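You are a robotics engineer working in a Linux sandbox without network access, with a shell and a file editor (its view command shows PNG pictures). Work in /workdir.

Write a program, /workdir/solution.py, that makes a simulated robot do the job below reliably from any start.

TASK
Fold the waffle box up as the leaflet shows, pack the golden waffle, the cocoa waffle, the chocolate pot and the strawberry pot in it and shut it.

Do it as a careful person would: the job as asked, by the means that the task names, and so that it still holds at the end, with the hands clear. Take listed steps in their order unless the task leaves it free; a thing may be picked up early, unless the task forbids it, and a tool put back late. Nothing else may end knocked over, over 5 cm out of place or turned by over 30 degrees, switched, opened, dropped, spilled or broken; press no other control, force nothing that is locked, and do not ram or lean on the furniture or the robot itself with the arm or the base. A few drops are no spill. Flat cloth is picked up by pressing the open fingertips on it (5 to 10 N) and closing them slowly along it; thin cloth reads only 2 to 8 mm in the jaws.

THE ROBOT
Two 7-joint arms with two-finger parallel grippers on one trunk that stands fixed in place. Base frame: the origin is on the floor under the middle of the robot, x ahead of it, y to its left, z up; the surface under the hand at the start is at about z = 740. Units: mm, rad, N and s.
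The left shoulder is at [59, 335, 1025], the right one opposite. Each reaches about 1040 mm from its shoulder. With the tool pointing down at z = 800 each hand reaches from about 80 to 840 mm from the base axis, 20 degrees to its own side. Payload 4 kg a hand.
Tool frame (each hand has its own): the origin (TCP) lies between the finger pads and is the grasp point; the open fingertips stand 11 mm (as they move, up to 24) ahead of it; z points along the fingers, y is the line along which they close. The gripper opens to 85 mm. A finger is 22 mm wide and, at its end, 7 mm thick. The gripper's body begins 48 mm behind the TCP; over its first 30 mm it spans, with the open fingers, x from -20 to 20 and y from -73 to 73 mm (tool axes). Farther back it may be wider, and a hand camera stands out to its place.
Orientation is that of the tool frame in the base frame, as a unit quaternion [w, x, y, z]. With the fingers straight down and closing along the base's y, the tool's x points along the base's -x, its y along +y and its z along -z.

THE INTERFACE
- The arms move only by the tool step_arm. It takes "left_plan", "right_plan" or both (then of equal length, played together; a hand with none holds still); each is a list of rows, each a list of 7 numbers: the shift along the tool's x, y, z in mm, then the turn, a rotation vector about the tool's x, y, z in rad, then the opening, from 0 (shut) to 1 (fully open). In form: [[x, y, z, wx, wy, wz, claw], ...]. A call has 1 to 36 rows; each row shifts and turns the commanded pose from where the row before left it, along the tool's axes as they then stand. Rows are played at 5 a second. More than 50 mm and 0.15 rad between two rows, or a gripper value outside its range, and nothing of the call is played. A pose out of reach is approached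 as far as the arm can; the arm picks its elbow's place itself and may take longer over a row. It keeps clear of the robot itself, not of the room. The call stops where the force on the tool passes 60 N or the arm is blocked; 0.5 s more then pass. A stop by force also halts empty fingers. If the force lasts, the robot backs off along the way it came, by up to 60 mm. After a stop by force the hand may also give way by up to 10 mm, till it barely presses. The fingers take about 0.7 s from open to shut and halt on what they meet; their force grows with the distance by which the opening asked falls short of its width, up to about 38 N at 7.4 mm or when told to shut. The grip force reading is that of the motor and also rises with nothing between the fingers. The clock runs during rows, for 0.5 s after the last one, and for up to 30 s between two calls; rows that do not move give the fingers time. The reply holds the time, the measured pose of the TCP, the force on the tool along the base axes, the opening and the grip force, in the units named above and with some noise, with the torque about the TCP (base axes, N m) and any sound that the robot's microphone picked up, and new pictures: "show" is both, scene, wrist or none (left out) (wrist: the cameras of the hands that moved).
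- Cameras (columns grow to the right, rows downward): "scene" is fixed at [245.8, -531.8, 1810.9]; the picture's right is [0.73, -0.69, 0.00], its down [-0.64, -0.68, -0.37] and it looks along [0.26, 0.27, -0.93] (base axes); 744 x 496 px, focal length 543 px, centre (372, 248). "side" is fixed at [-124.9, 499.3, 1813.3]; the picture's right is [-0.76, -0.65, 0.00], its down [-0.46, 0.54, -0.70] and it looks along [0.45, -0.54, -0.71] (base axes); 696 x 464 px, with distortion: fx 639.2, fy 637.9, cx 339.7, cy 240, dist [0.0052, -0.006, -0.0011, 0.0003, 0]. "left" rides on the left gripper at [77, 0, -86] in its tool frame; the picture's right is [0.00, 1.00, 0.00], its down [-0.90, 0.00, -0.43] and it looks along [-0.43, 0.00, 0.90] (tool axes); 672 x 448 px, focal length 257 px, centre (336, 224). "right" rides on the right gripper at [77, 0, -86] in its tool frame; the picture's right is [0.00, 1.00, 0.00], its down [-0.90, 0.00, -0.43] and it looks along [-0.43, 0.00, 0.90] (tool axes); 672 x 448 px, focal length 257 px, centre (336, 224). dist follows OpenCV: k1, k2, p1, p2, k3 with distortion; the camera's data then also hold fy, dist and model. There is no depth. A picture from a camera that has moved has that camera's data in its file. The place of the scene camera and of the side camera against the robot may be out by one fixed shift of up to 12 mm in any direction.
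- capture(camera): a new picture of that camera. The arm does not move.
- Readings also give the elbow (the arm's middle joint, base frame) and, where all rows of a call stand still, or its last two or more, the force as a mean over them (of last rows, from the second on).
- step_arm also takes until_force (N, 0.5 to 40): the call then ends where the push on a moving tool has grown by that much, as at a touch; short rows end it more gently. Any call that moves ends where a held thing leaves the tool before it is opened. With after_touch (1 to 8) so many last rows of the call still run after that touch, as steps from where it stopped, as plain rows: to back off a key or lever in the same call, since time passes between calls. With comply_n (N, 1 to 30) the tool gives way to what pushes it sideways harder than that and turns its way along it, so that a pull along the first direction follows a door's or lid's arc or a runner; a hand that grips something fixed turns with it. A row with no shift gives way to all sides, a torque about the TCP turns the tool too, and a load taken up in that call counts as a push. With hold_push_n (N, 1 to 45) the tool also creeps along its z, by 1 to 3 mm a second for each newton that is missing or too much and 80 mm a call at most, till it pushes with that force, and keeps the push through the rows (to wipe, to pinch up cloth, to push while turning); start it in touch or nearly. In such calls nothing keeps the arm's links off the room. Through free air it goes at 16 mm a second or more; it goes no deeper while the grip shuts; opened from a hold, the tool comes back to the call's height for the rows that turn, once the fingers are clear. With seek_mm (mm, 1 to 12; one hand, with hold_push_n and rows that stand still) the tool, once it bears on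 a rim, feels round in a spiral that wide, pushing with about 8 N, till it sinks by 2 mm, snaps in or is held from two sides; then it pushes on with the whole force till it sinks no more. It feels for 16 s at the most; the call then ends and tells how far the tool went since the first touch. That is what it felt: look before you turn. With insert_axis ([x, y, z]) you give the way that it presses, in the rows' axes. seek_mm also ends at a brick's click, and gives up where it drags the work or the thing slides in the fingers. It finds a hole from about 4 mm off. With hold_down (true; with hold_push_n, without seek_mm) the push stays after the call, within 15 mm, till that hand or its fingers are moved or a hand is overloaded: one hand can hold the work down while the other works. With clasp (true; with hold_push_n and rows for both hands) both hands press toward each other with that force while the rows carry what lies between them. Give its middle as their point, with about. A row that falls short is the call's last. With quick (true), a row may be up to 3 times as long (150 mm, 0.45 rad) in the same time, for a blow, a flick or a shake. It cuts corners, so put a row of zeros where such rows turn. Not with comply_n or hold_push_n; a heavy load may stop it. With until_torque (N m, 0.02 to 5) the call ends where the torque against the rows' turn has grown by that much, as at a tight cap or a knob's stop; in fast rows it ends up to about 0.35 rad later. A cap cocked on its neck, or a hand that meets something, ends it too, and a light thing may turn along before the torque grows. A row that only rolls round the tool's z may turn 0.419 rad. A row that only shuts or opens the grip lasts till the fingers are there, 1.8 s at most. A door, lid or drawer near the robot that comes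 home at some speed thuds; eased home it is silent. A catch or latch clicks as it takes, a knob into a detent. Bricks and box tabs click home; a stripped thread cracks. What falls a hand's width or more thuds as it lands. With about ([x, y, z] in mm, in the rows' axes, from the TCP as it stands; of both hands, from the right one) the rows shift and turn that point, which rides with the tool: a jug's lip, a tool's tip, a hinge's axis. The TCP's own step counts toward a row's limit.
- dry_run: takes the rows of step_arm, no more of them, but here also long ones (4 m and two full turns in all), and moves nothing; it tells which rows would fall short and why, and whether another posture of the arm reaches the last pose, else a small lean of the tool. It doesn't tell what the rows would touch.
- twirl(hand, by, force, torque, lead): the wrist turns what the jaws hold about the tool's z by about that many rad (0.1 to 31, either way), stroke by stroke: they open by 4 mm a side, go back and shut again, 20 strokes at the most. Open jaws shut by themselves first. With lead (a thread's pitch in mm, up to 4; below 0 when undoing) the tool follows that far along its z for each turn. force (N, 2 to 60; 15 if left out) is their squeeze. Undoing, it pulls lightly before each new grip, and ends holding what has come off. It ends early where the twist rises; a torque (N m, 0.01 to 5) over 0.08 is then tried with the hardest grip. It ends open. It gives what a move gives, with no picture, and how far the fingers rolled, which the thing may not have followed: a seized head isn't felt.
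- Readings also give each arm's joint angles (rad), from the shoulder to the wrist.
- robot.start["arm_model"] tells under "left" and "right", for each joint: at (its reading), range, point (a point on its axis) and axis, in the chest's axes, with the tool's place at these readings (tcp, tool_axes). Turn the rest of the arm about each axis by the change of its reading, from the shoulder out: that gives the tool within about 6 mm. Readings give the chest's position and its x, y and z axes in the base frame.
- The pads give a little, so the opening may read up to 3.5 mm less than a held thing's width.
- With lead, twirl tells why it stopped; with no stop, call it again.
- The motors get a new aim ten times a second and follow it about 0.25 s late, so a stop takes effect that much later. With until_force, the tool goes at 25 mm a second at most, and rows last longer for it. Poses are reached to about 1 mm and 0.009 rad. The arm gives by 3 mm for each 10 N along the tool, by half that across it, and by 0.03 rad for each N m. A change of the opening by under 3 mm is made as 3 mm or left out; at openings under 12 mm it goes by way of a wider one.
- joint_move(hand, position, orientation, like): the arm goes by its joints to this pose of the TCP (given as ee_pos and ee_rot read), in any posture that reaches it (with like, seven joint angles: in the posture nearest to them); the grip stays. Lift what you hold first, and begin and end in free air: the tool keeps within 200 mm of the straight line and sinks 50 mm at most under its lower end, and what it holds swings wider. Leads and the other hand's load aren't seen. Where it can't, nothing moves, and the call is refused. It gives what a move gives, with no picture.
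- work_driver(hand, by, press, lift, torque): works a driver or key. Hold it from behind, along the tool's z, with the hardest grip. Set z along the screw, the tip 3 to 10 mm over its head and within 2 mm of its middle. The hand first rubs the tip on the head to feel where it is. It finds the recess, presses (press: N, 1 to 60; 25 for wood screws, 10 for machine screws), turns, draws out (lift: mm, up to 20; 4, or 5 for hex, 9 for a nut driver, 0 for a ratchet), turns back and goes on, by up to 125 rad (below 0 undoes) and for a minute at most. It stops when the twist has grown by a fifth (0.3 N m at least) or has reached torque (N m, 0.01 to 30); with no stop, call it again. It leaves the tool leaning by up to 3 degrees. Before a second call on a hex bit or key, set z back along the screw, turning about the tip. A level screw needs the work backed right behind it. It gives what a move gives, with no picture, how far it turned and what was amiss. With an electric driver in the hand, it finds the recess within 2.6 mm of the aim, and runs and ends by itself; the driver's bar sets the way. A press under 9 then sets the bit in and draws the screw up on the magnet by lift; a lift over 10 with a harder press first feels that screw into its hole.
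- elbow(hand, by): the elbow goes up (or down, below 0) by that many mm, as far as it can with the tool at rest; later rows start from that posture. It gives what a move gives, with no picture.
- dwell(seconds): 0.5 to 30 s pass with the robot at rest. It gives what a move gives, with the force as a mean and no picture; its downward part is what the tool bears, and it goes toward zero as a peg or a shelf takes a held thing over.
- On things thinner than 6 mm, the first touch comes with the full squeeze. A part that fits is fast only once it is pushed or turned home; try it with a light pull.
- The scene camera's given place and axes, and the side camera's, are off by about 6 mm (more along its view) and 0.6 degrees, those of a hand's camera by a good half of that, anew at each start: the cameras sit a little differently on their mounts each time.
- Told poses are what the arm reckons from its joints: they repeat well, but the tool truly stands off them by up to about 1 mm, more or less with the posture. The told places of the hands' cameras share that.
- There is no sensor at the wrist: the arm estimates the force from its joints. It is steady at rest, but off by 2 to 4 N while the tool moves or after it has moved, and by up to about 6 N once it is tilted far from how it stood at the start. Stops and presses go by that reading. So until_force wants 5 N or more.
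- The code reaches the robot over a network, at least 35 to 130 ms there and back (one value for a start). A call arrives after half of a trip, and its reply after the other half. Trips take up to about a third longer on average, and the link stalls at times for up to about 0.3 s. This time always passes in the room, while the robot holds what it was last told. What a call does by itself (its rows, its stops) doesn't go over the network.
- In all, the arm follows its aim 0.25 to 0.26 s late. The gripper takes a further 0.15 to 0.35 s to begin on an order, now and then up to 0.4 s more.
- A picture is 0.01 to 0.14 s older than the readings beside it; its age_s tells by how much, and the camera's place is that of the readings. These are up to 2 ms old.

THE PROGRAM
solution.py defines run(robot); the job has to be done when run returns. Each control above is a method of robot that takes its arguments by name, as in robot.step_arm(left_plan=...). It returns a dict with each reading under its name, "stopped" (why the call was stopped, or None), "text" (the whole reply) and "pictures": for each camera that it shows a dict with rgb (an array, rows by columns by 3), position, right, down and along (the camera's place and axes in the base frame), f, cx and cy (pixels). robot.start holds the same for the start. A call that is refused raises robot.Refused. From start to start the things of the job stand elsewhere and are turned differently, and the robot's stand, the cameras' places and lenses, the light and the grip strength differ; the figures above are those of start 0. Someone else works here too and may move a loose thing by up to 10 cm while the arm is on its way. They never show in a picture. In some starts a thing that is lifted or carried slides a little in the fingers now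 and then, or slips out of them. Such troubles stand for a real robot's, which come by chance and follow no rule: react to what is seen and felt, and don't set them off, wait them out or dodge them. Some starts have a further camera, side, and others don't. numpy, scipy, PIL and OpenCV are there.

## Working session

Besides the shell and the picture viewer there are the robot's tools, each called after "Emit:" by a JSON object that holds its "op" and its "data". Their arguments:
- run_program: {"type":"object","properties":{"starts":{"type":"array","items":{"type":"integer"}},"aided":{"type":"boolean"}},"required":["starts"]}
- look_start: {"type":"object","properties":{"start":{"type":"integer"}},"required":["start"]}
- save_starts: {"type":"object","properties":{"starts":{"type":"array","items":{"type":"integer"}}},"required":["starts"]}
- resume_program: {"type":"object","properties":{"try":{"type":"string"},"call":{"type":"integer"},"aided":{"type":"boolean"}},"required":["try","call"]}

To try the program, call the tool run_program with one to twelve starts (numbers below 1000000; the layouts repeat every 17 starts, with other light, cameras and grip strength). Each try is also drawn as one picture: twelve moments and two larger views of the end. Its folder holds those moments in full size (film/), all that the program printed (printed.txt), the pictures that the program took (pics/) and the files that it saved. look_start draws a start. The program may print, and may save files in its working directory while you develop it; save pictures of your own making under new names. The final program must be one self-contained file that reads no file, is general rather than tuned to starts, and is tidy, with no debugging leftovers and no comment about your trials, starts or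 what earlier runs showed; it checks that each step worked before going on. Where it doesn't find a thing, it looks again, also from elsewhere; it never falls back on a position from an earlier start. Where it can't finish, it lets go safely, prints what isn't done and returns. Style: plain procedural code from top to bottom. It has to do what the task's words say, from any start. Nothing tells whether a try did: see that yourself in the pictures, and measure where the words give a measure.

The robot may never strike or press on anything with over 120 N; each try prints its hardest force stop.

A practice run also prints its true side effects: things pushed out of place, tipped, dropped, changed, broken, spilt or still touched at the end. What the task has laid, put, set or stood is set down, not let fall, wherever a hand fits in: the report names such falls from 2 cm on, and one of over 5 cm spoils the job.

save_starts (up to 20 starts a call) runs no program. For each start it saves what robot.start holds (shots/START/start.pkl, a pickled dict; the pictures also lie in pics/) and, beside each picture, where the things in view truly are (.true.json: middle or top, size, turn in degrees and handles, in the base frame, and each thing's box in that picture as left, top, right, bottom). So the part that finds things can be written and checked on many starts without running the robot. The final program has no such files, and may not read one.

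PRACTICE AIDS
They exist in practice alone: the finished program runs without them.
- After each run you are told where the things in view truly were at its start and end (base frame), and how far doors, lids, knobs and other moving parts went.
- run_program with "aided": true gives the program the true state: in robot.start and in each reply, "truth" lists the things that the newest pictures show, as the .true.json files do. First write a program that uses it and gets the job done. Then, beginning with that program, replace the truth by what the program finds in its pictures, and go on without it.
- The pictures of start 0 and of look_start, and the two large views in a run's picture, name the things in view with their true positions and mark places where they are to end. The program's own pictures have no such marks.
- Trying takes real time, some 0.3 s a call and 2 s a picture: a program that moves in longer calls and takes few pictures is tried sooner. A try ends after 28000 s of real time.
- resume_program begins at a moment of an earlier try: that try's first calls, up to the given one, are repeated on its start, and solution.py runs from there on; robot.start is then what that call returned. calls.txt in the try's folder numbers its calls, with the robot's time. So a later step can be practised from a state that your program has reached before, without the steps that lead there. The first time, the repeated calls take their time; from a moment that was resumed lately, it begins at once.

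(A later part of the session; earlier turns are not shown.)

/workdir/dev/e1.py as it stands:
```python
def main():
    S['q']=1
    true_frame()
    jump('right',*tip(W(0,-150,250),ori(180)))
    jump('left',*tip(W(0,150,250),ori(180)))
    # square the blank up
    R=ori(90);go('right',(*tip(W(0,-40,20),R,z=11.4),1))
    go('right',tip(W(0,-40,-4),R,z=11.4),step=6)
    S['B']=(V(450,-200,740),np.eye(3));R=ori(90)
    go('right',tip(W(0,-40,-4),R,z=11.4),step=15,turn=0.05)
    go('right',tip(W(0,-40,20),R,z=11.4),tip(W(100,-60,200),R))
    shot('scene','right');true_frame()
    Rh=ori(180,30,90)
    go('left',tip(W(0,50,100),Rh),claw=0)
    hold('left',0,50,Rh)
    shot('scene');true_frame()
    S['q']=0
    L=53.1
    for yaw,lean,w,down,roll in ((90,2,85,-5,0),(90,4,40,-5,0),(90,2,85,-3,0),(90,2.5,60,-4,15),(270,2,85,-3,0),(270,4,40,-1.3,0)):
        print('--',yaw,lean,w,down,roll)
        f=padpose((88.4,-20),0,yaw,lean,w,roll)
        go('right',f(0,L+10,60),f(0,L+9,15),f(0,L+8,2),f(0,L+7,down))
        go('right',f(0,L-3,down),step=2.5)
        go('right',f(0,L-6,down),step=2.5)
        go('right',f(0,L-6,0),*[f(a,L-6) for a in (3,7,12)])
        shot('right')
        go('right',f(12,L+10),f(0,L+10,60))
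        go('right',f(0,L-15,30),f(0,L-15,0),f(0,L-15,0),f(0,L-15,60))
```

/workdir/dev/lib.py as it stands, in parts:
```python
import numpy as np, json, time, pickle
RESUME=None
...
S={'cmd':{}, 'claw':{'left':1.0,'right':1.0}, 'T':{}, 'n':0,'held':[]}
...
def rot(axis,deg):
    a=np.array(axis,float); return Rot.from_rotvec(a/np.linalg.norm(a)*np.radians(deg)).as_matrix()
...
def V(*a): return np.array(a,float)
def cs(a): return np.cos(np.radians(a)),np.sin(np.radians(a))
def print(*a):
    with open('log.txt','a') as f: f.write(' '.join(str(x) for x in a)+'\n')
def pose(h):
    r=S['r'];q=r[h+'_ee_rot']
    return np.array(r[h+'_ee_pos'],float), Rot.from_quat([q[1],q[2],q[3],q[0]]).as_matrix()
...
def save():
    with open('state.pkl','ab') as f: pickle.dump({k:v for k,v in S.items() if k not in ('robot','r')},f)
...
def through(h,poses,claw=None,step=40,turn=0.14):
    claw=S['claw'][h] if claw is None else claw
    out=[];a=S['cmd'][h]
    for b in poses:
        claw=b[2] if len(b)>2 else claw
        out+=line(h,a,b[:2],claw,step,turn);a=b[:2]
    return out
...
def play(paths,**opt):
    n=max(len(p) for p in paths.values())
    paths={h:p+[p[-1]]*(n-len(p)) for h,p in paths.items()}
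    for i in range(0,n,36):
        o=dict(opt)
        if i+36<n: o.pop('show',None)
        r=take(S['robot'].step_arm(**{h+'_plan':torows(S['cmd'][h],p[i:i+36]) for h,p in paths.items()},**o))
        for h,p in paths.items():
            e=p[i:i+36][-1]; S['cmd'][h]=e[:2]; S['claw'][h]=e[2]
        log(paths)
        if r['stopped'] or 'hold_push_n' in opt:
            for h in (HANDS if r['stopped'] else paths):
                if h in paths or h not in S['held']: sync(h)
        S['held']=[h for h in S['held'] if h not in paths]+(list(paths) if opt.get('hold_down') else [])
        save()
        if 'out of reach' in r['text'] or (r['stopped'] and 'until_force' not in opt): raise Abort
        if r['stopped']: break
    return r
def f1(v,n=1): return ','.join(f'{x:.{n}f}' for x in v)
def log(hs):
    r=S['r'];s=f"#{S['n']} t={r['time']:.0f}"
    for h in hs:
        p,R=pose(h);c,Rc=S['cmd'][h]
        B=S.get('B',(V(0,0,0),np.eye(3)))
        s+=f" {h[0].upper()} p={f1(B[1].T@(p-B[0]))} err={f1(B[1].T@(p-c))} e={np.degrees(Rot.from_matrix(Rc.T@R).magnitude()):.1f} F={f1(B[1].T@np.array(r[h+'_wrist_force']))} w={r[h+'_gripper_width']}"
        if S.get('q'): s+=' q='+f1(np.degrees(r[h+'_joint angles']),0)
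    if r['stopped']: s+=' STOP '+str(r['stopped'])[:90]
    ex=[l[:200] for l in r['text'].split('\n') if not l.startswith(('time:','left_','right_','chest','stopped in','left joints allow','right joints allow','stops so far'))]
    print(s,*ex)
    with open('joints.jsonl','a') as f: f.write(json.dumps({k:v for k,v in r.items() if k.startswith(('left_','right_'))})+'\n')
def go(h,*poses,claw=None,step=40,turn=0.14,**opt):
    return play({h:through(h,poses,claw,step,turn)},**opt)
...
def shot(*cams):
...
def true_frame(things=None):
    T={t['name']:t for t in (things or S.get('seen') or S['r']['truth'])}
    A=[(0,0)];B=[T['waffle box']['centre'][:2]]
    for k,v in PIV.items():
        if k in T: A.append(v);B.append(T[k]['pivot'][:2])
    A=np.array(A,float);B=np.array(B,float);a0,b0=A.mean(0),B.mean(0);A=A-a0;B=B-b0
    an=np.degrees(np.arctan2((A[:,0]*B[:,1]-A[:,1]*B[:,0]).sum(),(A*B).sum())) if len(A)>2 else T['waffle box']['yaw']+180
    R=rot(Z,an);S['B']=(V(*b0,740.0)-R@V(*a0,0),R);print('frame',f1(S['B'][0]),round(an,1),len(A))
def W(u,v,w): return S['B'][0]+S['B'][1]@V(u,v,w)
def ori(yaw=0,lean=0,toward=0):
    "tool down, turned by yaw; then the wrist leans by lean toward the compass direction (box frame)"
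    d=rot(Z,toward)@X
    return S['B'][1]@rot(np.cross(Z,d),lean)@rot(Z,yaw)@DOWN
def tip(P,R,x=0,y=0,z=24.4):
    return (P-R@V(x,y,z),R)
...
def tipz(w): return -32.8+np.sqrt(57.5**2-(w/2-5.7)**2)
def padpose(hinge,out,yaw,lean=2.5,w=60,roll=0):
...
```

Emit:
{"op": "run_program", "data": {"starts": [12], "aided": true}}

```text
start 12: the program ran to its end; ended at 23 s after 7 calls; force stops 0; side effects: none; picture: runs/017_start12/film.png
truly, at the start (base frame, mm): waffle box middle [427.0, -95.0, 741.0], turned 173.0 degrees; golden waffle middle [527.0, 274.0, 754.0], turned -84.0 degrees; waffle box inside top [427.0, -96.0, 742.0], turned 173.0 degrees; cocoa waffle middle [439.0, 272.0, 754.0], turned -93.0 degrees; chocolate pot middle [353.0, 312.0, 755.0], turned -89.0 degrees; strawberry pot middle [355.0, 228.0, 755.0], turned -89.0 degrees; waffle box right front ear middle [328.0, 38.0, 741.0], turned to -0.0 degrees (shut 90.0, open 0.0); waffle box front wall middle [442.0, 23.0, 741.0], turned to -0.0 degrees (shut 90.0, open 0.0); waffle box wall top middle [446.0, 53.0, 741.0], turned to -0.0 degrees (shut 90.0, open 0.0); waffle box inner wall middle [450.0, 81.0, 741.0], turned to -0.0 degrees (shut 90.0, open 0.0); waffle box right side middle [312.0, -80.0, 741.0], turned to -0.0 degrees (shut 90.0, open 0.0); order tray middle [442.0, 272.0, 746.0], turned -89.0 degrees; waffle box left front ear middle [557.0, 8.0, 741.0], turned to -0.0 degrees (shut 90.0, open 0.0); waffle box left side middle [542.0, -110.0, 741.0], turned to -0.0 degrees (shut 90.0, open 0.0); waffle box right back ear middle [298.0, -198.0, 741.0], turned to 0.0 degrees (shut 90.0, open 0.0); waffle box back wall middle [412.0, -213.0,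 741.0], turned to -0.0 degrees (shut 90.0, open 0.0)
truly, at the end (base frame, mm): waffle box middle [444.0, -178.0, 741.0], turned 176.0 degrees; golden waffle middle [527.0, 274.0, 754.0], turned -84.0 degrees; waffle box inside top [444.0, -180.0, 742.0], turned 176.0 degrees; cocoa waffle middle [439.0, 272.0, 754.0], turned -93.0 degrees; chocolate pot middle [353.0, 312.0, 755.0], turned -89.0 degrees; strawberry pot middle [355.0, 228.0, 755.0], turned -89.0 degrees; waffle box back wall middle [435.0, -297.0, 741.0], turned to -0.0 degrees (shut 90.0, open 0.0); waffle box left back ear middle [550.0, -305.0, 741.0], turned to 0.4 degrees (shut 90.0, open 0.0); waffle box left side middle [559.0, -187.0, 741.0], turned to 0.4 degrees (shut 90.0, open 0.0); waffle box right back ear middle [320.0, -288.0, 741.0], turned to 0.3 degrees (shut 90.0, open 0.0); waffle box right side middle [328.0, -170.0, 741.0], turned to 0.5 degrees (shut 90.0, open 0.0); waffle box lid middle [426.0, -413.0, 741.0], turned to -0.0 degrees (shut 90.0, open 0.0); waffle box front wall middle [452.0, -60.0, 741.0], turned to 0.1 degrees (shut 90.0, open 0.0); waffle box left lid wing middle [533.0, -424.0, 741.0], turned to 0.1 degrees (shut 90.0, open 0.0); waffle box left front ear middle [567.0, -68.0, 741.0], turned to 0.4 degrees (shut 90.0, open 0.0); waffle box wall top middle [455.0, -30.0, 741.0], turned to -0.1 degrees (shut 90.0, open 0.0)
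truly, parts that move: waffle box right front ear turns from 90 (shut) to 0 (open) degrees: -0 at the start, -0 to -0 on the way, -0 at the end; waffle box front wall turns from 90 (shut) to 0 (open) degrees: -0 at the start, -0 to 0.2 on the way, 0.1 at the end; waffle box wall top turns from 90 (shut) to 0 (open) degrees: -0 at the start, -0.1 to -0 on the way, -0.1 at the end; waffle box inner wall turns from 90 (shut) to 0 (open) degrees: -0 at the start, -0 to -0 on the way, -0 at the end; waffle box right side turns from 90 (shut) to 0 (open) degrees: -0 at the start, -0 to 0.5 on the way, 0.5 at the end; waffle box left front ear turns from 90 (shut) to 0 (open) degrees: -0 at the start, -0 to 0.4 on the way, 0.4 at the end; waffle box left side turns from 90 (shut) to 0 (open) degrees: -0 at the start, -0 to 0.4 on the way, 0.4 at the end; waffle box right back ear turns from 90 (shut) to 0 (open) degrees: 0 at the start, 0 to 0.3 on the way, 0.3 at the end
```

```bash
cd /workdir; ./lg
```

```text
runs/017_start12
frame 427.0,-94.6,740.0 -7.5 5
jump right -3,10,-20,102,4,68,-25 0.0
#1 t=9 R p=0.2,-149.7,275.0 err=0.2,0.3,0.6 e=0.3 F=-0.1,1.4,1.3 w=85.3 q=-1,10,-17,102,3,68,-24
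jump left 23,26,-20,81,9,75,-36 0.0
#2 t=16 L p=0.1,149.9,274.3 err=0.1,-0.1,-0.1 e=0.3 F=-0.9,-1.1,1.8 w=85.3 q=23,26,-19,81,8,75,-35
#3 t=18 R p=-0.3,-40.0,31.7 err=-0.3,0.0,0.3 e=0.1 F=-0.4,0.6,0.9 w=85.3 q=30,38,2,113,-3,29,-123
#4 t=20 R p=0.5,-38.9,13.0 err=0.5,1.1,5.6 e=0.2 F=-1.1,-0.2,12.1 w=85.7 q=30,41,2,113,-3,26,-122
#5 t=22 R p=1.0,-37.6,11.8 err=1.0,2.4,4.4 e=0.5 F=-1.2,3.4,9.4 w=86.7 q=11,40,-2,115,3,25,-106
#6 t=23 R p=21.7,-44.1,73.8 err=-78.3,15.9,-150.6 e=0.2 F=0.7,0.8,1.5 w=85.3 q=10,34,-2,110,2,37,-103 STOP stopped in row 3 (right hand): the held thing left the tool; the commanded pose is now the
ABORT
#7 shot box [444.0, -178.0, 741.0] 176.0 tilt 0 bw=-0 fw=0 lbe=0 lfe=0 llw=0 ls=0 l=-0 rbe=0 rs=0 wt=-0 
```

```bash
cd /workdir; python3 - <<'E'
s=open('dev/lib.py').read()
s=s.replace("""        save()
        if 'out of reach'""","""        save()
        if r['stopped'] and 'left the tool' in r['stopped'] and not S.get('carry'):
            k=i+int(re.search(r'row (\\d+)',r['stopped'])[1])-1
            return play({h:through(h,p[k:]) for h,p in paths.items()},**opt)
        if 'out of reach'""").replace("import numpy as np, json","import numpy as np, re, json")
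open('dev/lib.py','w').write(s)
s=open('dev/e1.py').read()
a=s.index("    true_frame()\n    jump");b=s.index("    go('right',tip(W(0,-40,20),R,z=11.4),tip(W(100")
s=s[:a]+"    R=ori(90)\n"+s[b:]
open('dev/e1.py','w').write(s)
E
./mk dev/lib.py dev/e1.py -r 017 5
```

```text
runs/017_start12 state at 5
```

Emit:
{"op": "resume_program", "data": {"try": "017_start12", "call": 5, "aided": true}}

```text
start 12: the program ran to its end; ended at 86 s after 51 calls; force stops 0; side effects: waffle box is still touched; picture: runs/018_start12/film.png
truly, at the start (base frame, mm): waffle box middle [427.0, -95.0, 741.0], turned 173.0 degrees; golden waffle middle [527.0, 274.0, 754.0], turned -84.0 degrees; waffle box inside top [427.0, -96.0, 742.0], turned 173.0 degrees; cocoa waffle middle [439.0, 272.0, 754.0], turned -93.0 degrees; chocolate pot middle [353.0, 312.0, 755.0], turned -89.0 degrees; strawberry pot middle [355.0, 228.0, 755.0], turned -89.0 degrees; waffle box right front ear middle [328.0, 38.0, 741.0], turned to -0.0 degrees (shut 90.0, open 0.0); waffle box front wall middle [442.0, 23.0, 741.0], turned to -0.0 degrees (shut 90.0, open 0.0); waffle box wall top middle [446.0, 53.0, 741.0], turned to -0.0 degrees (shut 90.0, open 0.0); waffle box inner wall middle [450.0, 81.0, 741.0], turned to -0.0 degrees (shut 90.0, open 0.0); waffle box right side middle [312.0, -80.0, 741.0], turned to -0.0 degrees (shut 90.0, open 0.0); order tray middle [442.0, 272.0, 746.0], turned -89.0 degrees; waffle box left front ear middle [557.0, 8.0, 741.0], turned to -0.0 degrees (shut 90.0, open 0.0); waffle box left side middle [542.0, -110.0, 741.0], turned to -0.0 degrees (shut 90.0, open 0.0); waffle box right back ear middle [298.0, -198.0, 741.0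], turned to 0.0 degrees (shut 90.0, open 0.0); waffle box back wall middle [412.0, -213.0, 741.0], turned to -0.0 degrees (shut 90.0, open 0.0)
truly, at the end (base frame, mm): waffle box middle [445.0, -181.0, 741.0], turned 176.0 degrees; golden waffle middle [527.0, 274.0, 754.0], turned -84.0 degrees; waffle box inside top [445.0, -182.0, 742.0], turned 176.0 degrees; cocoa waffle middle [439.0, 272.0, 754.0], turned -93.0 degrees; chocolate pot middle [353.0, 312.0, 755.0], turned -89.0 degrees; strawberry pot middle [355.0, 228.0, 755.0], turned -89.0 degrees; waffle box front wall middle [454.0, -62.0, 741.0], turned to 0.1 degrees (shut 90.0, open 0.0); waffle box left side middle [560.0, -190.0, 741.0], turned to 0.0 degrees (shut 90.0, open 0.0); waffle box wall top middle [456.0, -33.0, 741.0], turned to -0.1 degrees (shut 90.0, open 0.0); waffle box inner wall middle [459.0, -4.0, 741.0], turned to -0.1 degrees (shut 90.0, open 0.0); waffle box left front ear middle [569.0, -71.0, 741.0], turned to 0.4 degrees (shut 90.0, open 0.0); waffle box left back ear middle [551.0, -308.0, 741.0], turned to 0.6 degrees (shut 90.0, open 0.0); waffle box right front ear middle [339.0, -53.0, 741.0], turned to 0.2 degrees (shut 90.0, open 0.0); waffle box right side middle [330.0, -172.0, 741.0], turned to 0.5 degrees (shut 90.0, open 0.0); waffle box back wall middle [436.0, -300.0, 741.0], turned to 0.0 degrees (shut 90.0, open 0.0); waffle box right back ear middle [321.0, -290.0, 741.0], turned to 0.3 degrees (shut 90.0, open 0.0)
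truly, parts that move: waffle box right front ear turns from 90 (shut) to 0 (open) degrees: -0 at the start, -0 to 0.3 on the way, 0.2 at the end; waffle box front wall turns from 90 (shut) to 0 (open) degrees: -0 at the start, -0 to 0.2 on the way, 0.1 at the end; waffle box wall top turns from 90 (shut) to 0 (open) degrees: -0 at the start, -0.1 to -0 on the way, -0.1 at the end; waffle box inner wall turns from 90 (shut) to 0 (open) degrees: -0 at the start, -0.1 to -0 on the way, -0.1 at the end; waffle box right side turns from 90 (shut) to 0 (open) degrees: -0 at the start, -0 to 0.5 on the way, 0.5 at the end; waffle box left front ear turns from 90 (shut) to 0 (open) degrees: -0 at the start, -0 to 0.4 on the way, 0.4 at the end; waffle box left side turns from 90 (shut) to 0 (open) degrees: -0 at the start, -0 to 13 on the way, 0 at the end; waffle box right back ear turns from 90 (shut) to 0 (open) degrees: 0 at the start, 0 to 0.3 on the way, 0.3 at the end
```

```bash
cd /workdir; ./lg
```

```text
runs/018_start12
#6 t=23 R p=21.8,-44.2,73.7 err=-78.2,15.8,-150.7 e=0.2 F=0.7,0.8,1.5 w=85.3 q=10,34,-2,110,2,37,-103 STOP stopped in row 3 (right hand): the held thing left the tool; the commanded pose is now the
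#7 t=25 R p=100.1,-60.2,225.0 err=0.1,-0.2,0.6 e=0.2 F=0.6,1.7,1.3 w=85.3 q=7,29,-1,83,1,68,-98
#9 shot box [444.0, -178.0, 741.0] 176.0 tilt 0 bw=-0 fw=0 iw=-0 lbe=0 lfe=0 llw=0 ls=0 l=-0 wt=-0 
frame 443.7,-178.4,740.0 -4.1 4
#10 t=27 L p=-0.4,61.9,120.9 err=-0.4,-0.3,-0.2 e=0.1 F=-2.2,-1.9,0.1 w=0.0 q=18,44,-30,94,-9,30,-26
#11 t=28 L p=0.6,61.7,35.5 err=0.6,-0.5,-0.6 e=0.2 F=-3.5,-0.2,2.8 w=0.0 q=18,53,-30,96,-8,19,-22
#12 t=29 L p=0.5,61.8,24.2 err=0.5,-0.4,2.1 e=0.2 F=-4.1,-2.7,6.2 w=0.0 q=18,55,-30,96,-8,18,-21
#13 t=30 L p=0.6,61.9,22.7 err=0.6,-0.3,0.6 e=0.9 F=-11.0,6.4,38.9 w=0.0 q=17,55,-30,96,-8,17,-21
#14 shot box [444.0, -179.0, 741.0] 176.0 tilt 0 bw=0 fw=0 iw=-0 lbe=0 lfe=0 ls=0 rbe=0 rfe=0 rs=0 wt=-0 
frame 443.6,-178.6,740.0 -4.1 5
-- 90 2 85 -5 0
#15 t=33 R p=108.0,-19.9,12.2 err=1.6,0.1,4.1 e=0.5 F=1.2,-0.6,8.9 w=86.1
#16 t=34 R p=99.9,-19.5,12.4 err=3.4,0.5,4.3 e=0.8 F=3.6,0.8,5.5 w=85.7
#17 t=35 R p=99.5,-19.5,12.3 err=6.0,0.5,4.2 e=0.9 F=7.9,0.6,6.1 w=85.7
#18 t=37 R p=97.8,-19.8,24.4 err=5.4,0.2,1.5 e=0.7 F=9.5,0.6,-1.1 w=85.7
#19 shot box [444.0, -179.0, 741.0] 176.0 tilt 0 bw=0 fw=0 iw=-0 lbe=0 lfe=0 ls=13 rbe=0 rfe=0 rs=0 wt=-0 
#20 t=39 R p=109.8,-20.0,72.8 err=0.4,-0.0,-0.3 e=0.1 F=0.8,0.3,-0.3 w=85.3
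#21 t=40 R p=84.3,-20.0,73.3 err=-0.2,0.0,0.2 e=0.1 F=1.0,0.6,0.1 w=85.3
-- 90 4 40 -5 0
#22 t=42 R p=133.2,-20.4,23.7 err=3.1,-0.4,4.3 e=0.7 F=0.7,-1.5,9.0 w=41.2
#23 t=43 R p=125.7,-19.9,24.1 err=5.5,0.1,4.7 e=1.3 F=4.2,-0.4,8.1 w=41.2
#24 t=44 R p=123.4,-20.1,24.1 err=6.2,-0.1,4.7 e=1.3 F=5.0,-0.9,8.6 w=41.2
#25 t=46 R p=116.2,-20.3,33.6 err=0.0,-0.3,-0.6 e=0.2 F=0.4,-1.0,-1.1 w=40.3
#26 shot box [444.0, -179.0, 741.0] 176.0 tilt 0 bw=0 fw=0 iw=-0 lbe=0 lfe=0 ls=0 rbe=0 rfe=0 rs=0 wt=-0 
#27 t=47 R p=133.5,-20.3,84.7 err=0.4,-0.3,0.3 e=0.2 F=1.3,0.3,0.5 w=40.3
#28 t=48 R p=108.8,-19.9,84.5 err=0.7,0.1,0.1 e=0.3 F=0.4,-0.1,0.3 w=40.3
-- 90 2 85 -3 0
#29 t=50 R p=108.9,-19.9,12.3 err=2.5,0.1,2.2 e=0.6 F=1.0,-0.0,6.1 w=85.7
#30 t=51 R p=100.2,-19.5,12.5 err=3.7,0.5,2.4 e=0.7 F=3.2,0.7,4.5 w=85.3
#31 t=52 R p=98.6,-19.8,13.7 err=5.2,0.2,3.6 e=1.0 F=4.5,0.0,7.0 w=85.3
#32 t=54 R p=92.7,-19.5,22.4 err=0.3,0.5,-0.5 e=0.2 F=0.2,0.8,0.1 w=84.8
#33 shot box [444.0, -180.0, 741.0] 176.0 tilt 0 bw=0 fw=0 iw=-0 lbe=0 lfe=0 ls=0 rbe=0 rfe=0 rs=0 wt=-0 
#34 t=55 R p=109.7,-20.1,73.1 err=0.3,-0.1,0.0 e=0.2 F=1.0,0.1,0.2 w=84.8
#35 t=57 R p=85.4,-19.8,72.9 err=1.0,0.2,-0.2 e=0.2 F=0.4,1.3,-0.1 w=84.8
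-- 90 2.5 60 -4 15
#36 t=58 R p=122.7,-14.4,22.5 err=3.3,0.3,3.6 e=0.5 F=1.3,-0.5,9.0 w=60.5
#37 t=60 R p=114.4,-14.6,22.5 err=5.1,0.1,3.6 e=0.7 F=4.2,0.8,6.9 w=60.5
#38 t=61 R p=113.0,-14.7,22.6 err=6.6,0.0,3.7 e=0.9 F=7.3,0.5,5.4 w=60.9
#39 t=62 R p=111.2,-14.8,33.2 err=5.8,-0.1,0.5 e=0.7 F=8.3,2.1,-0.1 w=60.9
#40 shot box [445.0, -180.0, 741.0] 176.0 tilt 0 bw=0 fw=0 iw=-0 lbe=0 lfe=0 ls=12 rbe=0 rfe=0 rs=0 wt=-0 
#41 t=63 R p=122.6,-14.8,82.6 err=0.2,-0.1,-0.3 e=0.1 F=0.9,-0.6,0.2 w=59.6
#42 t=65 R p=97.6,-14.7,82.5 err=0.2,-0.0,-0.4 e=0.1 F=0.2,0.7,-0.5 w=59.6
-- 270 2 85 -3 0
#43 t=71 R p=108.9,-19.9,12.9 err=2.5,0.1,2.8 e=0.6 F=-0.1,-0.4,6.6 w=85.7
#44 t=72 R p=99.6,-19.5,14.2 err=3.1,0.5,4.1 e=0.8 F=3.9,-0.3,6.3 w=85.7
#45 t=74 R p=98.4,-19.4,14.1 err=5.0,0.6,4.0 e=1.0 F=4.3,-0.1,7.0 w=85.7
#46 t=75 R p=92.8,-20.3,22.7 err=0.4,-0.3,-0.2 e=0.2 F=0.2,0.3,-0.8 w=85.3
#47 shot box [445.0, -181.0, 741.0] 176.0 tilt 0 bw=0 fw=0 iw=-0 lbe=0 lfe=0 ls=0 rbe=0 rfe=0 rs=0 wt=-0 
#48 t=76 R p=110.2,-20.4,73.5 err=0.7,-0.4,0.4 e=0.2 F=0.8,0.8,0.0 w=85.3
#49 t=78 R p=84.8,-20.3,73.8 err=0.4,-0.3,0.7 e=0.2 F=0.1,1.4,0.3 w=85.3
-- 270 4 40 -1.3 0
#50 t=79 R p=131.5,-19.9,25.1 err=1.3,0.1,2.0 e=0.3 F=0.2,0.4,5.2 w=40.7
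#51 t=81 R p=122.8,-19.8,26.4 err=2.7,0.2,3.3 e=0.5 F=2.8,0.3,6.1 w=41.2
#52 t=82 R p=121.0,-20.0,26.6 err=3.8,-0.0,3.5 e=0.6 F=3.6,0.3,6.4 w=41.2
#53 t=83 R p=116.4,-19.5,34.0 err=0.3,0.5,-0.2 e=0.3 F=1.2,0.3,0.1 w=40.3
#54 shot box [445.0, -181.0, 741.0] 176.0 tilt 0 bw=0 fw=0 iw=-0 lbe=0 lfe=0 ls=0 rbe=0 rfe=0 rs=0 wt=-0 
#55 t=84 R p=134.3,-20.3,84.2 err=1.2,-0.3,-0.2 e=0.3 F=0.0,-0.1,0.6 w=40.3
#56 t=86 R p=108.9,-19.8,84.1 err=0.8,0.2,-0.3 e=0.2 F=-1.1,0.9,-0.5 w=40.3
```

```bash
cd /workdir; python3 - <<'E'
s=open('dev/lib.py').read()
s=s.replace("def log(hs):\n","def log(hs):\n    if S.get('quiet'): return\n")
open('dev/lib.py','w').write(s)
E
cat > dev/e1.py <<'E'
def main():
    L=53.1;S['quiet']=1;S['q']=0
    k=0
    for yaw,lean,w,down,roll in ((90,2,85,-5,0),(90,2,85,-8,0),(90,4,40,-8,0),(90,8,40,-6,0),(90,2.5,60,-4,15),(90,2.5,60,-4,30),(90,2.5,60,-2,15),(90,2.5,60,-7,15),(90,2.5,60,-4,6),(90,6,60,-4,15),(90,2,85,-4,15),(90,2.5,60,-4,-15)):
        f=padpose((88.4,-20),0,yaw,lean,w,roll)
        go('right',f(0,L+8,30),f(0,L+4,8),f(0,L+2,1),f(0,L+1,down))
        out=[]
        for d in (2,4,6,7.5,9,10.5,12):
            go('right',f(0,L-d,down),step=2)
            p=S['B'][1].T@(pose('right')[0]-f(0,L)[0]);F=S['r']['right_wrist_force']
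            out.append(f'{p[0]:.1f}/{p[2]:.1f}({F[0]:.0f},{F[2]:.0f})')
            if p[0]<-1.5: break
        print(yaw,lean,w,down,roll,' '.join(out))
        go('right',f(0,L+4,down+1),f(0,L+8,30))
    shot('right')
E
./mk dev/lib.py dev/e1.py -r 018 14
```

```text
runs/018_start12 state at 14
```

Emit:
{"op": "resume_program", "data": {"try": "018_start12", "call": 21, "aided": true}}

```text
start 12: the program ran to its end; ended at 42 s after 2 calls; force stops 1, the hardest at 63 N; side effects: waffle box is still touched; waffle box left side is still touched; picture: runs/019_start12/film.png
truly, at the start (base frame, mm): waffle box middle [427.0, -95.0, 741.0], turned 173.0 degrees; golden waffle middle [527.0, 274.0, 754.0], turned -84.0 degrees; waffle box inside top [427.0, -96.0, 742.0], turned 173.0 degrees; cocoa waffle middle [439.0, 272.0, 754.0], turned -93.0 degrees; chocolate pot middle [353.0, 312.0, 755.0], turned -89.0 degrees; strawberry pot middle [355.0, 228.0, 755.0], turned -89.0 degrees; waffle box right front ear middle [328.0, 38.0, 741.0], turned to -0.0 degrees (shut 90.0, open 0.0); waffle box front wall middle [442.0, 23.0, 741.0], turned to -0.0 degrees (shut 90.0, open 0.0); waffle box wall top middle [446.0, 53.0, 741.0], turned to -0.0 degrees (shut 90.0, open 0.0); waffle box inner wall middle [450.0, 81.0, 741.0], turned to -0.0 degrees (shut 90.0, open 0.0); waffle box right side middle [312.0, -80.0, 741.0], turned to -0.0 degrees (shut 90.0, open 0.0); order tray middle [442.0, 272.0, 746.0], turned -89.0 degrees; waffle box left front ear middle [557.0, 8.0, 741.0], turned to -0.0 degrees (shut 90.0, open 0.0); waffle box left side middle [542.0, -110.0, 741.0], turned to -0.0 degrees (shut 90.0, open 0.0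); waffle box right back ear middle [298.0, -198.0, 741.0], turned to 0.0 degrees (shut 90.0, open 0.0); waffle box back wall middle [412.0, -213.0, 741.0], turned to -0.0 degrees (shut 90.0, open 0.0)
truly, at the end (base frame, mm): waffle box middle [445.0, -179.0, 741.0], turned 176.0 degrees; golden waffle middle [527.0, 274.0, 754.0], turned -84.0 degrees; waffle box inside top [444.0, -180.0, 742.0], turned 176.0 degrees; cocoa waffle middle [439.0, 272.0, 754.0], turned -93.0 degrees; chocolate pot middle [353.0, 312.0, 755.0], turned -89.0 degrees; strawberry pot middle [355.0, 228.0, 755.0], turned -89.0 degrees; waffle box left side middle [560.0, -188.0, 741.0], turned to -0.0 degrees (shut 90.0, open 0.0); waffle box front wall middle [454.0, -60.0, 741.0], turned to 0.1 degrees (shut 90.0, open 0.0); waffle box wall top middle [456.0, -31.0, 741.0], turned to -0.1 degrees (shut 90.0, open 0.0); waffle box inner wall middle [458.0, -2.0, 741.0], turned to -0.1 degrees (shut 90.0, open 0.0); waffle box left back ear middle [551.0, -306.0, 741.0], turned to 0.8 degrees (shut 90.0, open 0.0); waffle box left front ear middle [568.0, -69.0, 741.0], turned to 0.4 degrees (shut 90.0, open 0.0); waffle box right front ear middle [339.0, -52.0, 741.0], turned to 0.3 degrees (shut 90.0, open 0.0); waffle box right side middle [329.0, -170.0, 741.0], turned to 0.5 degrees (shut 90.0, open 0.0); waffle box back wall middle [436.0, -298.0, 741.0], turned to 0.0 degrees (shut 90.0, open 0.0); waffle box right back ear middle [321.0, -288.0, 741.0], turned to 0.3 degrees (shut 90.0, open 0.0)
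truly, parts that move: waffle box right front ear turns from 90 (shut) to 0 (open) degrees: -0 at the start, -0 to 0.3 on the way, 0.3 at the end; waffle box front wall turns from 90 (shut) to 0 (open) degrees: -0 at the start, -0 to 0.2 on the way, 0.1 at the end; waffle box wall top turns from 90 (shut) to 0 (open) degrees: -0 at the start, -0.1 to -0 on the way, -0.1 at the end; waffle box inner wall turns from 90 (shut) to 0 (open) degrees: -0 at the start, -0.1 to -0 on the way, -0.1 at the end; waffle box right side turns from 90 (shut) to 0 (open) degrees: -0 at the start, -0 to 0.5 on the way, 0.5 at the end; waffle box left front ear turns from 90 (shut) to 0 (open) degrees: -0 at the start, -0 to 0.4 on the way, 0.4 at the end; waffle box left side turns from 90 (shut) to 0 (open) degrees: -0 at the start, -0 to 13 on the way, -0 at the end; waffle box right back ear turns from 90 (shut) to 0 (open) degrees: 0 at the start, 0 to 0.3 on the way, 0.3 at the end
```

```bash
cd /workdir; ./lg
```

```text
runs/019_start12
ABORT
#16 shot box [445.0, -179.0, 741.0] 176.0 tilt 0 bw=0 fw=0 iw=-0 lbe=1 lfe=0 ls=-0 rbe=0 rfe=0 rs=0 wt=-0 
```

Emit:
{"op": "resume_program", "data": {"try": "018_start12", "call": 14, "aided": true}}

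```text
start 12: the program ran to its end; ended at 126 s after 104 calls; force stops 0; side effects: waffle box is still touched; picture: runs/020_start12/film.png
truly, at the start (base frame, mm): waffle box middle [427.0, -95.0, 741.0], turned 173.0 degrees; golden waffle middle [527.0, 274.0, 754.0], turned -84.0 degrees; waffle box inside top [427.0, -96.0, 742.0], turned 173.0 degrees; cocoa waffle middle [439.0, 272.0, 754.0], turned -93.0 degrees; chocolate pot middle [353.0, 312.0, 755.0], turned -89.0 degrees; strawberry pot middle [355.0, 228.0, 755.0], turned -89.0 degrees; waffle box right front ear middle [328.0, 38.0, 741.0], turned to -0.0 degrees (shut 90.0, open 0.0); waffle box front wall middle [442.0, 23.0, 741.0], turned to -0.0 degrees (shut 90.0, open 0.0); waffle box wall top middle [446.0, 53.0, 741.0], turned to -0.0 degrees (shut 90.0, open 0.0); waffle box inner wall middle [450.0, 81.0, 741.0], turned to -0.0 degrees (shut 90.0, open 0.0); waffle box right side middle [312.0, -80.0, 741.0], turned to -0.0 degrees (shut 90.0, open 0.0); order tray middle [442.0, 272.0, 746.0], turned -89.0 degrees; waffle box left front ear middle [557.0, 8.0, 741.0], turned to -0.0 degrees (shut 90.0, open 0.0); waffle box left side middle [542.0, -110.0, 741.0], turned to -0.0 degrees (shut 90.0, open 0.0); waffle box right back ear middle [298.0, -198.0, 741.0], turned to 0.0 degrees (shut 90.0, open 0.0); waffle box back wall middle [412.0, -213.0, 741.0], turned to -0.0 degrees (shut 90.0, open 0.0)
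truly, at the end (base frame, mm): waffle box middle [444.0, -182.0, 741.0], turned 175.0 degrees; golden waffle middle [527.0, 274.0, 754.0], turned -84.0 degrees; waffle box inside top [443.0, -183.0, 742.0], turned 175.0 degrees; cocoa waffle middle [439.0, 272.0, 754.0], turned -93.0 degrees; chocolate pot middle [353.0, 312.0, 755.0], turned -89.0 degrees; strawberry pot middle [355.0, 228.0, 755.0], turned -89.0 degrees; waffle box left side middle [559.0, -193.0, 741.0], turned to 0.3 degrees (shut 90.0, open 0.0); waffle box front wall middle [455.0, -63.0, 741.0], turned to 0.1 degrees (shut 90.0, open 0.0); waffle box wall top middle [457.0, -34.0, 741.0], turned to -0.1 degrees (shut 90.0, open 0.0); waffle box left back ear middle [547.0, -311.0, 741.0], turned to 0.4 degrees (shut 90.0, open 0.0); waffle box inner wall middle [460.0, -5.0, 741.0], turned to -0.1 degrees (shut 90.0, open 0.0); waffle box left front ear middle [569.0, -74.0, 741.0], turned to 0.3 degrees (shut 90.0, open 0.0); waffle box right front ear middle [340.0, -53.0, 741.0], turned to 0.2 degrees (shut 90.0, open 0.0); waffle box right side middle [328.0, -171.0, 741.0], turned to 0.5 degrees (shut 90.0, open 0.0); waffle box back wall middle [432.0, -301.0, 741.0], turned to 0.0 degrees (shut 90.0, open 0.0); waffle box right back ear middle [318.0, -289.0, 741.0], turned to 0.3 degrees (shut 90.0, open 0.0)
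truly, parts that move: waffle box right front ear turns from 90 (shut) to 0 (open) degrees: -0 at the start, -0 to 0.3 on the way, 0.2 at the end; waffle box front wall turns from 90 (shut) to 0 (open) degrees: -0 at the start, -0 to 0.2 on the way, 0.1 at the end; waffle box wall top turns from 90 (shut) to 0 (open) degrees: -0 at the start, -0.1 to -0 on the way, -0.1 at the end; waffle box inner wall turns from 90 (shut) to 0 (open) degrees: -0 at the start, -0.1 to -0 on the way, -0.1 at the end; waffle box right side turns from 90 (shut) to 0 (open) degrees: -0 at the start, -0 to 0.5 on the way, 0.5 at the end; waffle box left front ear turns from 90 (shut) to 0 (open) degrees: -0 at the start, -0 to 0.4 on the way, 0.3 at the end; waffle box left side turns from 90 (shut) to 0 (open) degrees: -0 at the start, -0.1 to 0.8 on the way, 0.3 at the end; waffle box right back ear turns from 90 (shut) to 0 (open) degrees: 0 at the start, 0 to 0.3 on the way, 0.3 at the end
```

```bash
cd /workdir; ./lg
```

```text
runs/020_start12
90 2 85 -5 0 1.0/-0.7(2,7) 0.3/-0.6(4,7) 0.2/-0.7(8,7) -0.1/-0.7(10,6) -0.2/-0.7(12,5) -0.5/-0.9(14,5) -0.9/-0.7(16,4)
90 2 85 -8 0 2.4/-1.0(2,14) 1.4/-1.2(3,14) 0.8/-1.1(6,12) 0.1/-1.4(6,12) -1.0/-1.3(6,12) -2.8/0.0(8,12)
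90 4 40 -8 0 2.0/-0.3(3,14) 1.0/-0.3(4,14) 0.7/-0.5(6,12) -0.6/-0.4(8,12) -2.1/0.4(6,12)
90 8 40 -6 0 1.9/-0.2(2,11) 0.6/0.2(3,10) -1.4/0.3(5,10) -2.1/1.0(5,11)
90 2.5 60 -4 15 0.4/-0.4(3,7) -0.4/-0.5(6,6) -0.6/-0.6(8,5) -0.8/-0.7(10,4) -1.1/-0.7(12,3) -1.4/-0.7(13,3) -1.9/-0.5(14,3)
90 2.5 60 -4 30 1.3/-0.2(3,8) -0.4/-0.5(4,7) -0.7/-0.6(8,6) -0.9/-0.6(9,5) -1.3/-0.6(12,5) -1.5/-0.7(13,5) -2.1/-0.6(14,4)
90 2.5 60 -2 15 -0.5/-0.3(2,5) -0.9/-0.4(4,4) -1.5/-0.4(8,2)
90 2.5 60 -7 15 1.5/-0.8(3,11) 1.0/-1.0(5,9) -0.8/-0.7(5,9) -0.9/-0.6(8,9) -1.0/-0.7(9,8) -1.2/-0.8(11,8) -1.4/-0.9(14,5)
90 2.5 60 -4 6 1.6/-0.1(4,6) -0.2/-0.4(4,5) -0.7/-0.5(7,5) -0.6/-0.4(8,4) -0.8/-0.5(10,4) -1.1/-0.5(13,3) -1.6/-0.5(14,2)
90 6 60 -4 15 1.6/-0.1(2,7) -0.3/-0.2(2,6) -0.8/-0.3(6,5) -1.1/-0.4(7,4) -1.4/-0.6(10,4) -1.9/-0.7(12,3)
90 2 85 -4 15 1.8/-0.8(4,6) -0.1/-0.7(5,5) -0.2/-0.7(7,5) -0.3/-0.7(10,4) -0.6/-0.7(13,3) -0.7/-0.6(14,3) -1.0/-0.5(16,4)
90 2.5 60 -4 -15 1.6/-0.2(3,8) 0.8/-0.3(4,7) -0.5/-0.5(7,6) -0.7/-0.5(8,6) -1.2/-0.7(10,5) -1.5/-0.8(13,4) -1.7/-0.6(15,2)
#118 shot box [444.0, -182.0, 741.0] 175.0 tilt 0 bw=0 fw=0 iw=-0 lbe=0 lfe=0 ls=0 rbe=0 rfe=0 rs=0 wt=-0 
```

```bash
cd /workdir
cat > dev/steps.py <<'E'
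def B_(p): return S['B'][1].T@(p-S['B'][0])
def edge(hinge,out,yaw,away,w=60,lean=2.5,roll=15):
    d=rot(Z,out)@X;e=rot(Z,away)@X
    R=rot(S['B'][1]@np.cross(Z,e),roll)@ori(yaw,lean,out)
    side=np.sign((S['B'][1]@d)@R[:,1]);x=11*np.sign(-R[2,0])
    def f(a,r,dz=0,off=0):
        c,s=cs(a); P=V(*hinge,0.2+dz)+r*(c*d+s*Z)+off*(s*d-c*Z)
        return (*tip(W(*P),R,x,w/2*side,tipz(w)),w/85)
    return f
def catch(h,f,L,top=70):
    go(h,f(0,L+10,top),f(0,L+8,15),f(0,L+6,2),f(0,L+4,-4))
    go(h,f(0,L-6,-4),step=2)
    go(h,f(0,L-6,0),*[f(a,L-6) for a in (3,7,12,18,24,30)])
def side(sg,amax=125):
    L=53.1;f=edge((88.4*sg,-5),90-90*sg,90,-90)
    catch('right',f,L)
    go('right',f(40,L-8),*[f(a,L-11,0,1) for a in range(52,amax,12)],f(amax,L-11,0,1))
    shot('scene')
    go('right',f(100,L-8),f(80,L-5),f(60,L+2),f(55,L+15),f(55,L+15,70))
    shot('right')
def ear(h,sg,end,yaw,sigma=68,amax=150,t=30,r=38):
    c,s=cs(sigma);up=V(c*sg,0,s);n=V(-s*sg,0,c);e=V(0,end,0)
    R=ori(yaw,12,90*end)
    def f(a,off=13,t=t):
        c,s=cs(a);P=V(88.4*sg,90*end,0)+t*up+r*(c*e+s*n)+off*(s*e-c*n)
        return tip(W(*P),R)
    p,_=f(0,26)
    go(h,(p+70*Z,R),(p,R),claw=0)
    go(h,*[f(a) for a in range(0,91,15)])
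    shot('scene')
    go(h,*[f(a) for a in range(105,amax+1,15)])
    shot('scene')
    go(h,f(120),f(100),(f(90)[0]+70*Z,R))
    shot(h)
E
cat > dev/e1.py <<'E'
def main():
    S['quiet']=0;S['q']=0
    side(1)
    side(-1)
    true_frame()
    ear('right',-1,-1,180)
    ear('right',1,-1,180)
    shot('scene','side')
E
./mk dev/lib.py dev/steps.py dev/e1.py -r 018 14
```

```text
runs/018_start12 state at 14
```

Emit:
{"op": "resume_program", "data": {"try": "018_start12", "call": 14, "aided": true}}

```text
start 12: the program ran to its end; ended at 68 s after 31 calls; force stops 0; side effects: waffle box is still touched; picture: runs/021_start12/film.png
truly, at the start (base frame, mm): waffle box middle [427.0, -95.0, 741.0], turned 173.0 degrees; golden waffle middle [527.0, 274.0, 754.0], turned -84.0 degrees; waffle box inside top [427.0, -96.0, 742.0], turned 173.0 degrees; cocoa waffle middle [439.0, 272.0, 754.0], turned -93.0 degrees; chocolate pot middle [353.0, 312.0, 755.0], turned -89.0 degrees; strawberry pot middle [355.0, 228.0, 755.0], turned -89.0 degrees; waffle box right front ear middle [328.0, 38.0, 741.0], turned to -0.0 degrees (shut 90.0, open 0.0); waffle box front wall middle [442.0, 23.0, 741.0], turned to -0.0 degrees (shut 90.0, open 0.0); waffle box wall top middle [446.0, 53.0, 741.0], turned to -0.0 degrees (shut 90.0, open 0.0); waffle box inner wall middle [450.0, 81.0, 741.0], turned to -0.0 degrees (shut 90.0, open 0.0); waffle box right side middle [312.0, -80.0, 741.0], turned to -0.0 degrees (shut 90.0, open 0.0); order tray middle [442.0, 272.0, 746.0], turned -89.0 degrees; waffle box left front ear middle [557.0, 8.0, 741.0], turned to -0.0 degrees (shut 90.0, open 0.0); waffle box left side middle [542.0, -110.0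, 741.0], turned to -0.0 degrees (shut 90.0, open 0.0); waffle box right back ear middle [298.0, -198.0, 741.0], turned to 0.0 degrees (shut 90.0, open 0.0); waffle box back wall middle [412.0, -213.0, 741.0], turned to -0.0 degrees (shut 90.0, open 0.0)
truly, at the end (base frame, mm): waffle box middle [446.0, -181.0, 741.0], turned 176.0 degrees; golden waffle middle [527.0, 274.0, 754.0], turned -84.0 degrees; waffle box inside top [445.0, -182.0, 742.0], turned 176.0 degrees; cocoa waffle middle [439.0, 272.0, 754.0], turned -93.0 degrees; chocolate pot middle [353.0, 312.0, 755.0], turned -89.0 degrees; strawberry pot middle [355.0, 228.0, 755.0], turned -89.0 degrees; waffle box front wall middle [454.0, -62.0, 741.0], turned to 0.1 degrees (shut 90.0, open 0.0); waffle box wall top middle [456.0, -33.0, 741.0], turned to -0.1 degrees (shut 90.0, open 0.0); waffle box inner wall middle [459.0, -4.0, 741.0], turned to -0.1 degrees (shut 90.0, open 0.0); waffle box left front ear middle [569.0, -71.0, 745.0], turned to 0.3 degrees (shut 90.0, open 0.0); waffle box right front ear middle [339.0, -54.0, 741.0], turned to 0.2 degrees (shut 90.0, open 0.0); waffle box left side middle [561.0, -189.0, 744.0], turned to 7.5 degrees (shut 90.0, open 0.0); waffle box right side middle [330.0, -172.0, 741.0], turned to 0.5 degrees (shut 90.0, open 0.0); waffle box left back ear middle [551.0, -307.0, 745.0], turned to 0.4 degrees (shut 90.0, open 0.0); waffle box back wall middle [437.0, -300.0, 741.0], turned to 0.0 degrees (shut 90.0, open 0.0); waffle box left lid wing middle [534.0, -427.0, 741.0], turned to 0.1 degrees (shut 90.0, open 0.0)
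truly, parts that move: waffle box right front ear turns from 90 (shut) to 0 (open) degrees: -0 at the start, -0 to 0.3 on the way, 0.2 at the end; waffle box front wall turns from 90 (shut) to 0 (open) degrees: -0 at the start, -0 to 0.1 on the way, 0.1 at the end; waffle box wall top turns from 90 (shut) to 0 (open) degrees: -0 at the start, -0.1 to -0 on the way, -0.1 at the end; waffle box inner wall turns from 90 (shut) to 0 (open) degrees: -0 at the start, -0.1 to -0 on the way, -0.1 at the end; waffle box right side turns from 90 (shut) to 0 (open) degrees: -0 at the start, -0 to 0.5 on the way, 0.5 at the end; waffle box left front ear turns from 90 (shut) to 0 (open) degrees: -0 at the start, -0 to 0.3 on the way, 0.3 at the end; waffle box left side turns from 90 (shut) to 0 (open) degrees: -0 at the start, -0 to 28.1 on the way, 7.5 at the end; waffle box right back ear turns from 90 (shut) to 0 (open) degrees: 0 at the start, 0 to 0.3 on the way, 0.3 at the end
```

```bash
cd /workdir; ./lg; ls runs/021*/pics
```

```text
runs/021_start12
#15 t=33 R p=117.6,0.5,22.6 err=1.2,0.2,3.7 e=0.7 F=0.3,-0.3,8.1 w=60.9
#16 t=34 R p=111.6,0.3,22.4 err=5.2,0.0,3.5 e=1.0 F=7.6,1.6,4.5 w=61.1
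#17 t=36 R p=104.7,0.1,47.6 err=4.6,-0.1,1.1 e=0.8 F=7.7,0.1,1.4 w=61.1
#18 t=39 R p=35.4,0.7,58.0 err=-0.5,0.4,-0.0 e=0.1 F=1.2,0.1,0.7 w=60.5
#19 shot box [444.0, -179.0, 741.0] 176.0 tilt 0 bw=0 fw=0 iw=-0 lbe=0 lfe=0 ls=7 rbe=0 rfe=0 rs=0 wt=-0 
#20 t=41 R p=98.4,0.6,149.1 err=0.1,0.3,0.4 e=0.2 F=0.0,0.9,1.6 w=60.5
#21 shot box [444.0, -179.0, 741.0] 176.0 tilt 0 bw=0 fw=0 iw=-0 lbe=0 lfe=0 ls=7 rbe=0 rfe=0 rs=0 wt=-0 
#22 t=44 R p=-117.7,0.4,22.2 err=-1.4,0.1,3.3 e=0.6 F=0.2,-0.1,12.3 w=61.1
#23 t=46 R p=-111.8,0.5,22.1 err=-5.5,0.2,3.2 e=1.0 F=-7.5,-0.5,12.6 w=61.5
#24 t=47 R p=-111.5,0.4,28.2 err=-11.5,0.1,-18.3 e=0.8 F=0.1,0.9,-0.2 w=60.1 STOP stopped in row 4 (right hand): the held thing left the tool; the commanded pose is now the
#25 t=48 R p=-99.2,-0.1,46.6 err=0.9,-0.4,0.1 e=0.4 F=0.0,-0.2,0.3 w=60.5
#26 t=51 R p=-35.4,-0.2,57.7 err=0.6,-0.5,-0.3 e=0.1 F=-0.4,-0.1,1.3 w=60.5
#27 shot box [445.0, -180.0, 741.0] 176.0 tilt 0 bw=0 fw=0 iw=-0 lbe=0 lfe=0 ls=7 rbe=0 rfe=0 rs=0 wt=-0 
#28 t=53 R p=-98.1,-0.1,148.9 err=0.3,-0.3,0.2 e=0.2 F=0.9,0.8,0.3 w=60.5
#29 shot box [445.0, -180.0, 741.0] 176.0 tilt 0 bw=0 fw=0 iw=-0 lbe=0 lfe=0 ls=7 rbe=0 rfe=0 rs=0 wt=-0 
frame 445.0,-180.2,740.0 -4.3 5
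#30 t=56 R p=-123.6,-133.3,41.8 err=0.2,-0.2,-0.1 e=0.4 F=0.2,0.6,1.1 w=0.0
#31 t=58 R p=-63.7,-108.6,66.4 err=0.7,-0.5,0.5 e=0.2 F=-0.4,0.2,1.2 w=0.0
#32 shot box [445.0, -180.0, 741.0] 176.0 tilt 0 bw=0 fw=0 iw=-0 lfe=0 ls=8 rbe=0 rfe=0 rlw=0 rs=0 wt=-0 
#33 t=60 R p=-71.5,-69.5,62.9 err=0.1,-0.9,-0.1 e=0.2 F=0.9,-0.0,1.8 w=0.0
#34 shot box [445.0, -180.0, 741.0] 176.0 tilt 0 bw=0 fw=0 iw=-0 lfe=0 ls=8 rbe=0 rfe=0 rlw=0 rs=0 wt=-0 
#35 t=61 R p=-64.8,-108.6,136.6 err=-0.3,-0.6,0.7 e=0.3 F=0.5,0.3,1.1 w=0.0
#36 shot box [445.0, -180.0, 741.0] 176.0 tilt 0 bw=0 fw=0 iw=-0 lfe=0 ls=8 rbe=0 rfe=0 rlw=0 rs=0 wt=-0 
#37 t=63 R p=124.6,-133.4,41.8 err=0.9,-0.4,-0.1 e=0.2 F=1.1,0.3,0.8 w=0.0
#38 t=65 R p=64.2,-109.2,66.1 err=-0.2,-1.1,0.2 e=0.1 F=1.0,-0.1,0.3 w=0.0
#39 shot box [445.0, -181.0, 741.0] 176.0 tilt 0 bw=0 fw=0 iw=-0 lbe=0 lfe=0 llw=0 ls=8 rfe=0 rs=0 wt=-0 
#40 t=66 R p=72.5,-69.3,63.1 err=0.9,-0.6,0.1 e=0.2 F=0.6,0.3,1.4 w=0.0
#41 shot box [445.0, -181.0, 741.0] 176.0 tilt 0 bw=0 fw=0 iw=-0 lbe=0 lfe=0 llw=0 ls=8 rfe=0 rs=0 wt=-0 
#42 t=68 R p=64.6,-108.5,135.6 err=0.2,-0.4,-0.3 e=0.1 F=0.1,1.2,1.6 w=0.0
#43 shot box [446.0, -181.0, 741.0] 176.0 tilt 0 bw=0 fw=0 iw=-0 lbe=0 lfe=0 llw=0 ls=8 rfe=0 rs=0 wt=-0 
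#45 shot box [446.0, -181.0, 741.0] 176.0 tilt 0 bw=0 fw=0 iw=-0 lbe=0 lfe=0 llw=0 ls=8 rfe=0 rs=0 wt=-0 
020_scene.json
020_scene.png
026_scene.json
026_scene.png
028_right.json
028_right.png
036_scene.json
036_scene.png
038_right.json
038_right.png
042_scene.json
042_scene.png
044_scene.json
044_scene.png
046_right.json
046_right.png
050_scene.json
050_scene.png
052_scene.json
052_scene.png
054_right.json
054_right.png
055_scene.json
055_scene.png
056_side.json
056_side.png
```

```bash
cd /workdir; python3 - <<'E'
s=open('dev/steps.py').read()
a=s.index('def catch');b=s.index('def ear')
s=s[:a]+'''def catch(h,f,L,top=70):
    go(h,f(0,L+10,top),f(0,L+8,15),f(0,L+6,2),f(0,L+4,-4))
    go(h,f(0,L-6,-4),step=2)
def arc(f,L,amax):
    return [f(0,L-6,0),*[f(a,L-6) for a in (4,10,17,24,31)],f(39,L-8),*[f(a,L-11,0,1) for a in range(48,amax-4,11)],f(amax,L-11,0,1)]
def side(sg,amax=125):
    L=53.1;f=edge((88.4*sg,-5),90-90*sg,90,-90,lean=5)
    for k in range(3):
        catch('right',f,L)
        r=go('right',*arc(f,L,amax))
        F=np.linalg.norm(r['right_wrist_force'])
        shot('scene')
        go('right',f(100,L-8),f(80,L-5),f(60,L+2),f(55,L+15),f(55,L+15,30))
        if F>6: break
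    shot('right')
'''+s[b:]
open('dev/steps.py','w').write(s)
E
./mk dev/lib.py dev/steps.py dev/e1.py -r 018 14
```

```text
runs/018_start12 state at 14
```

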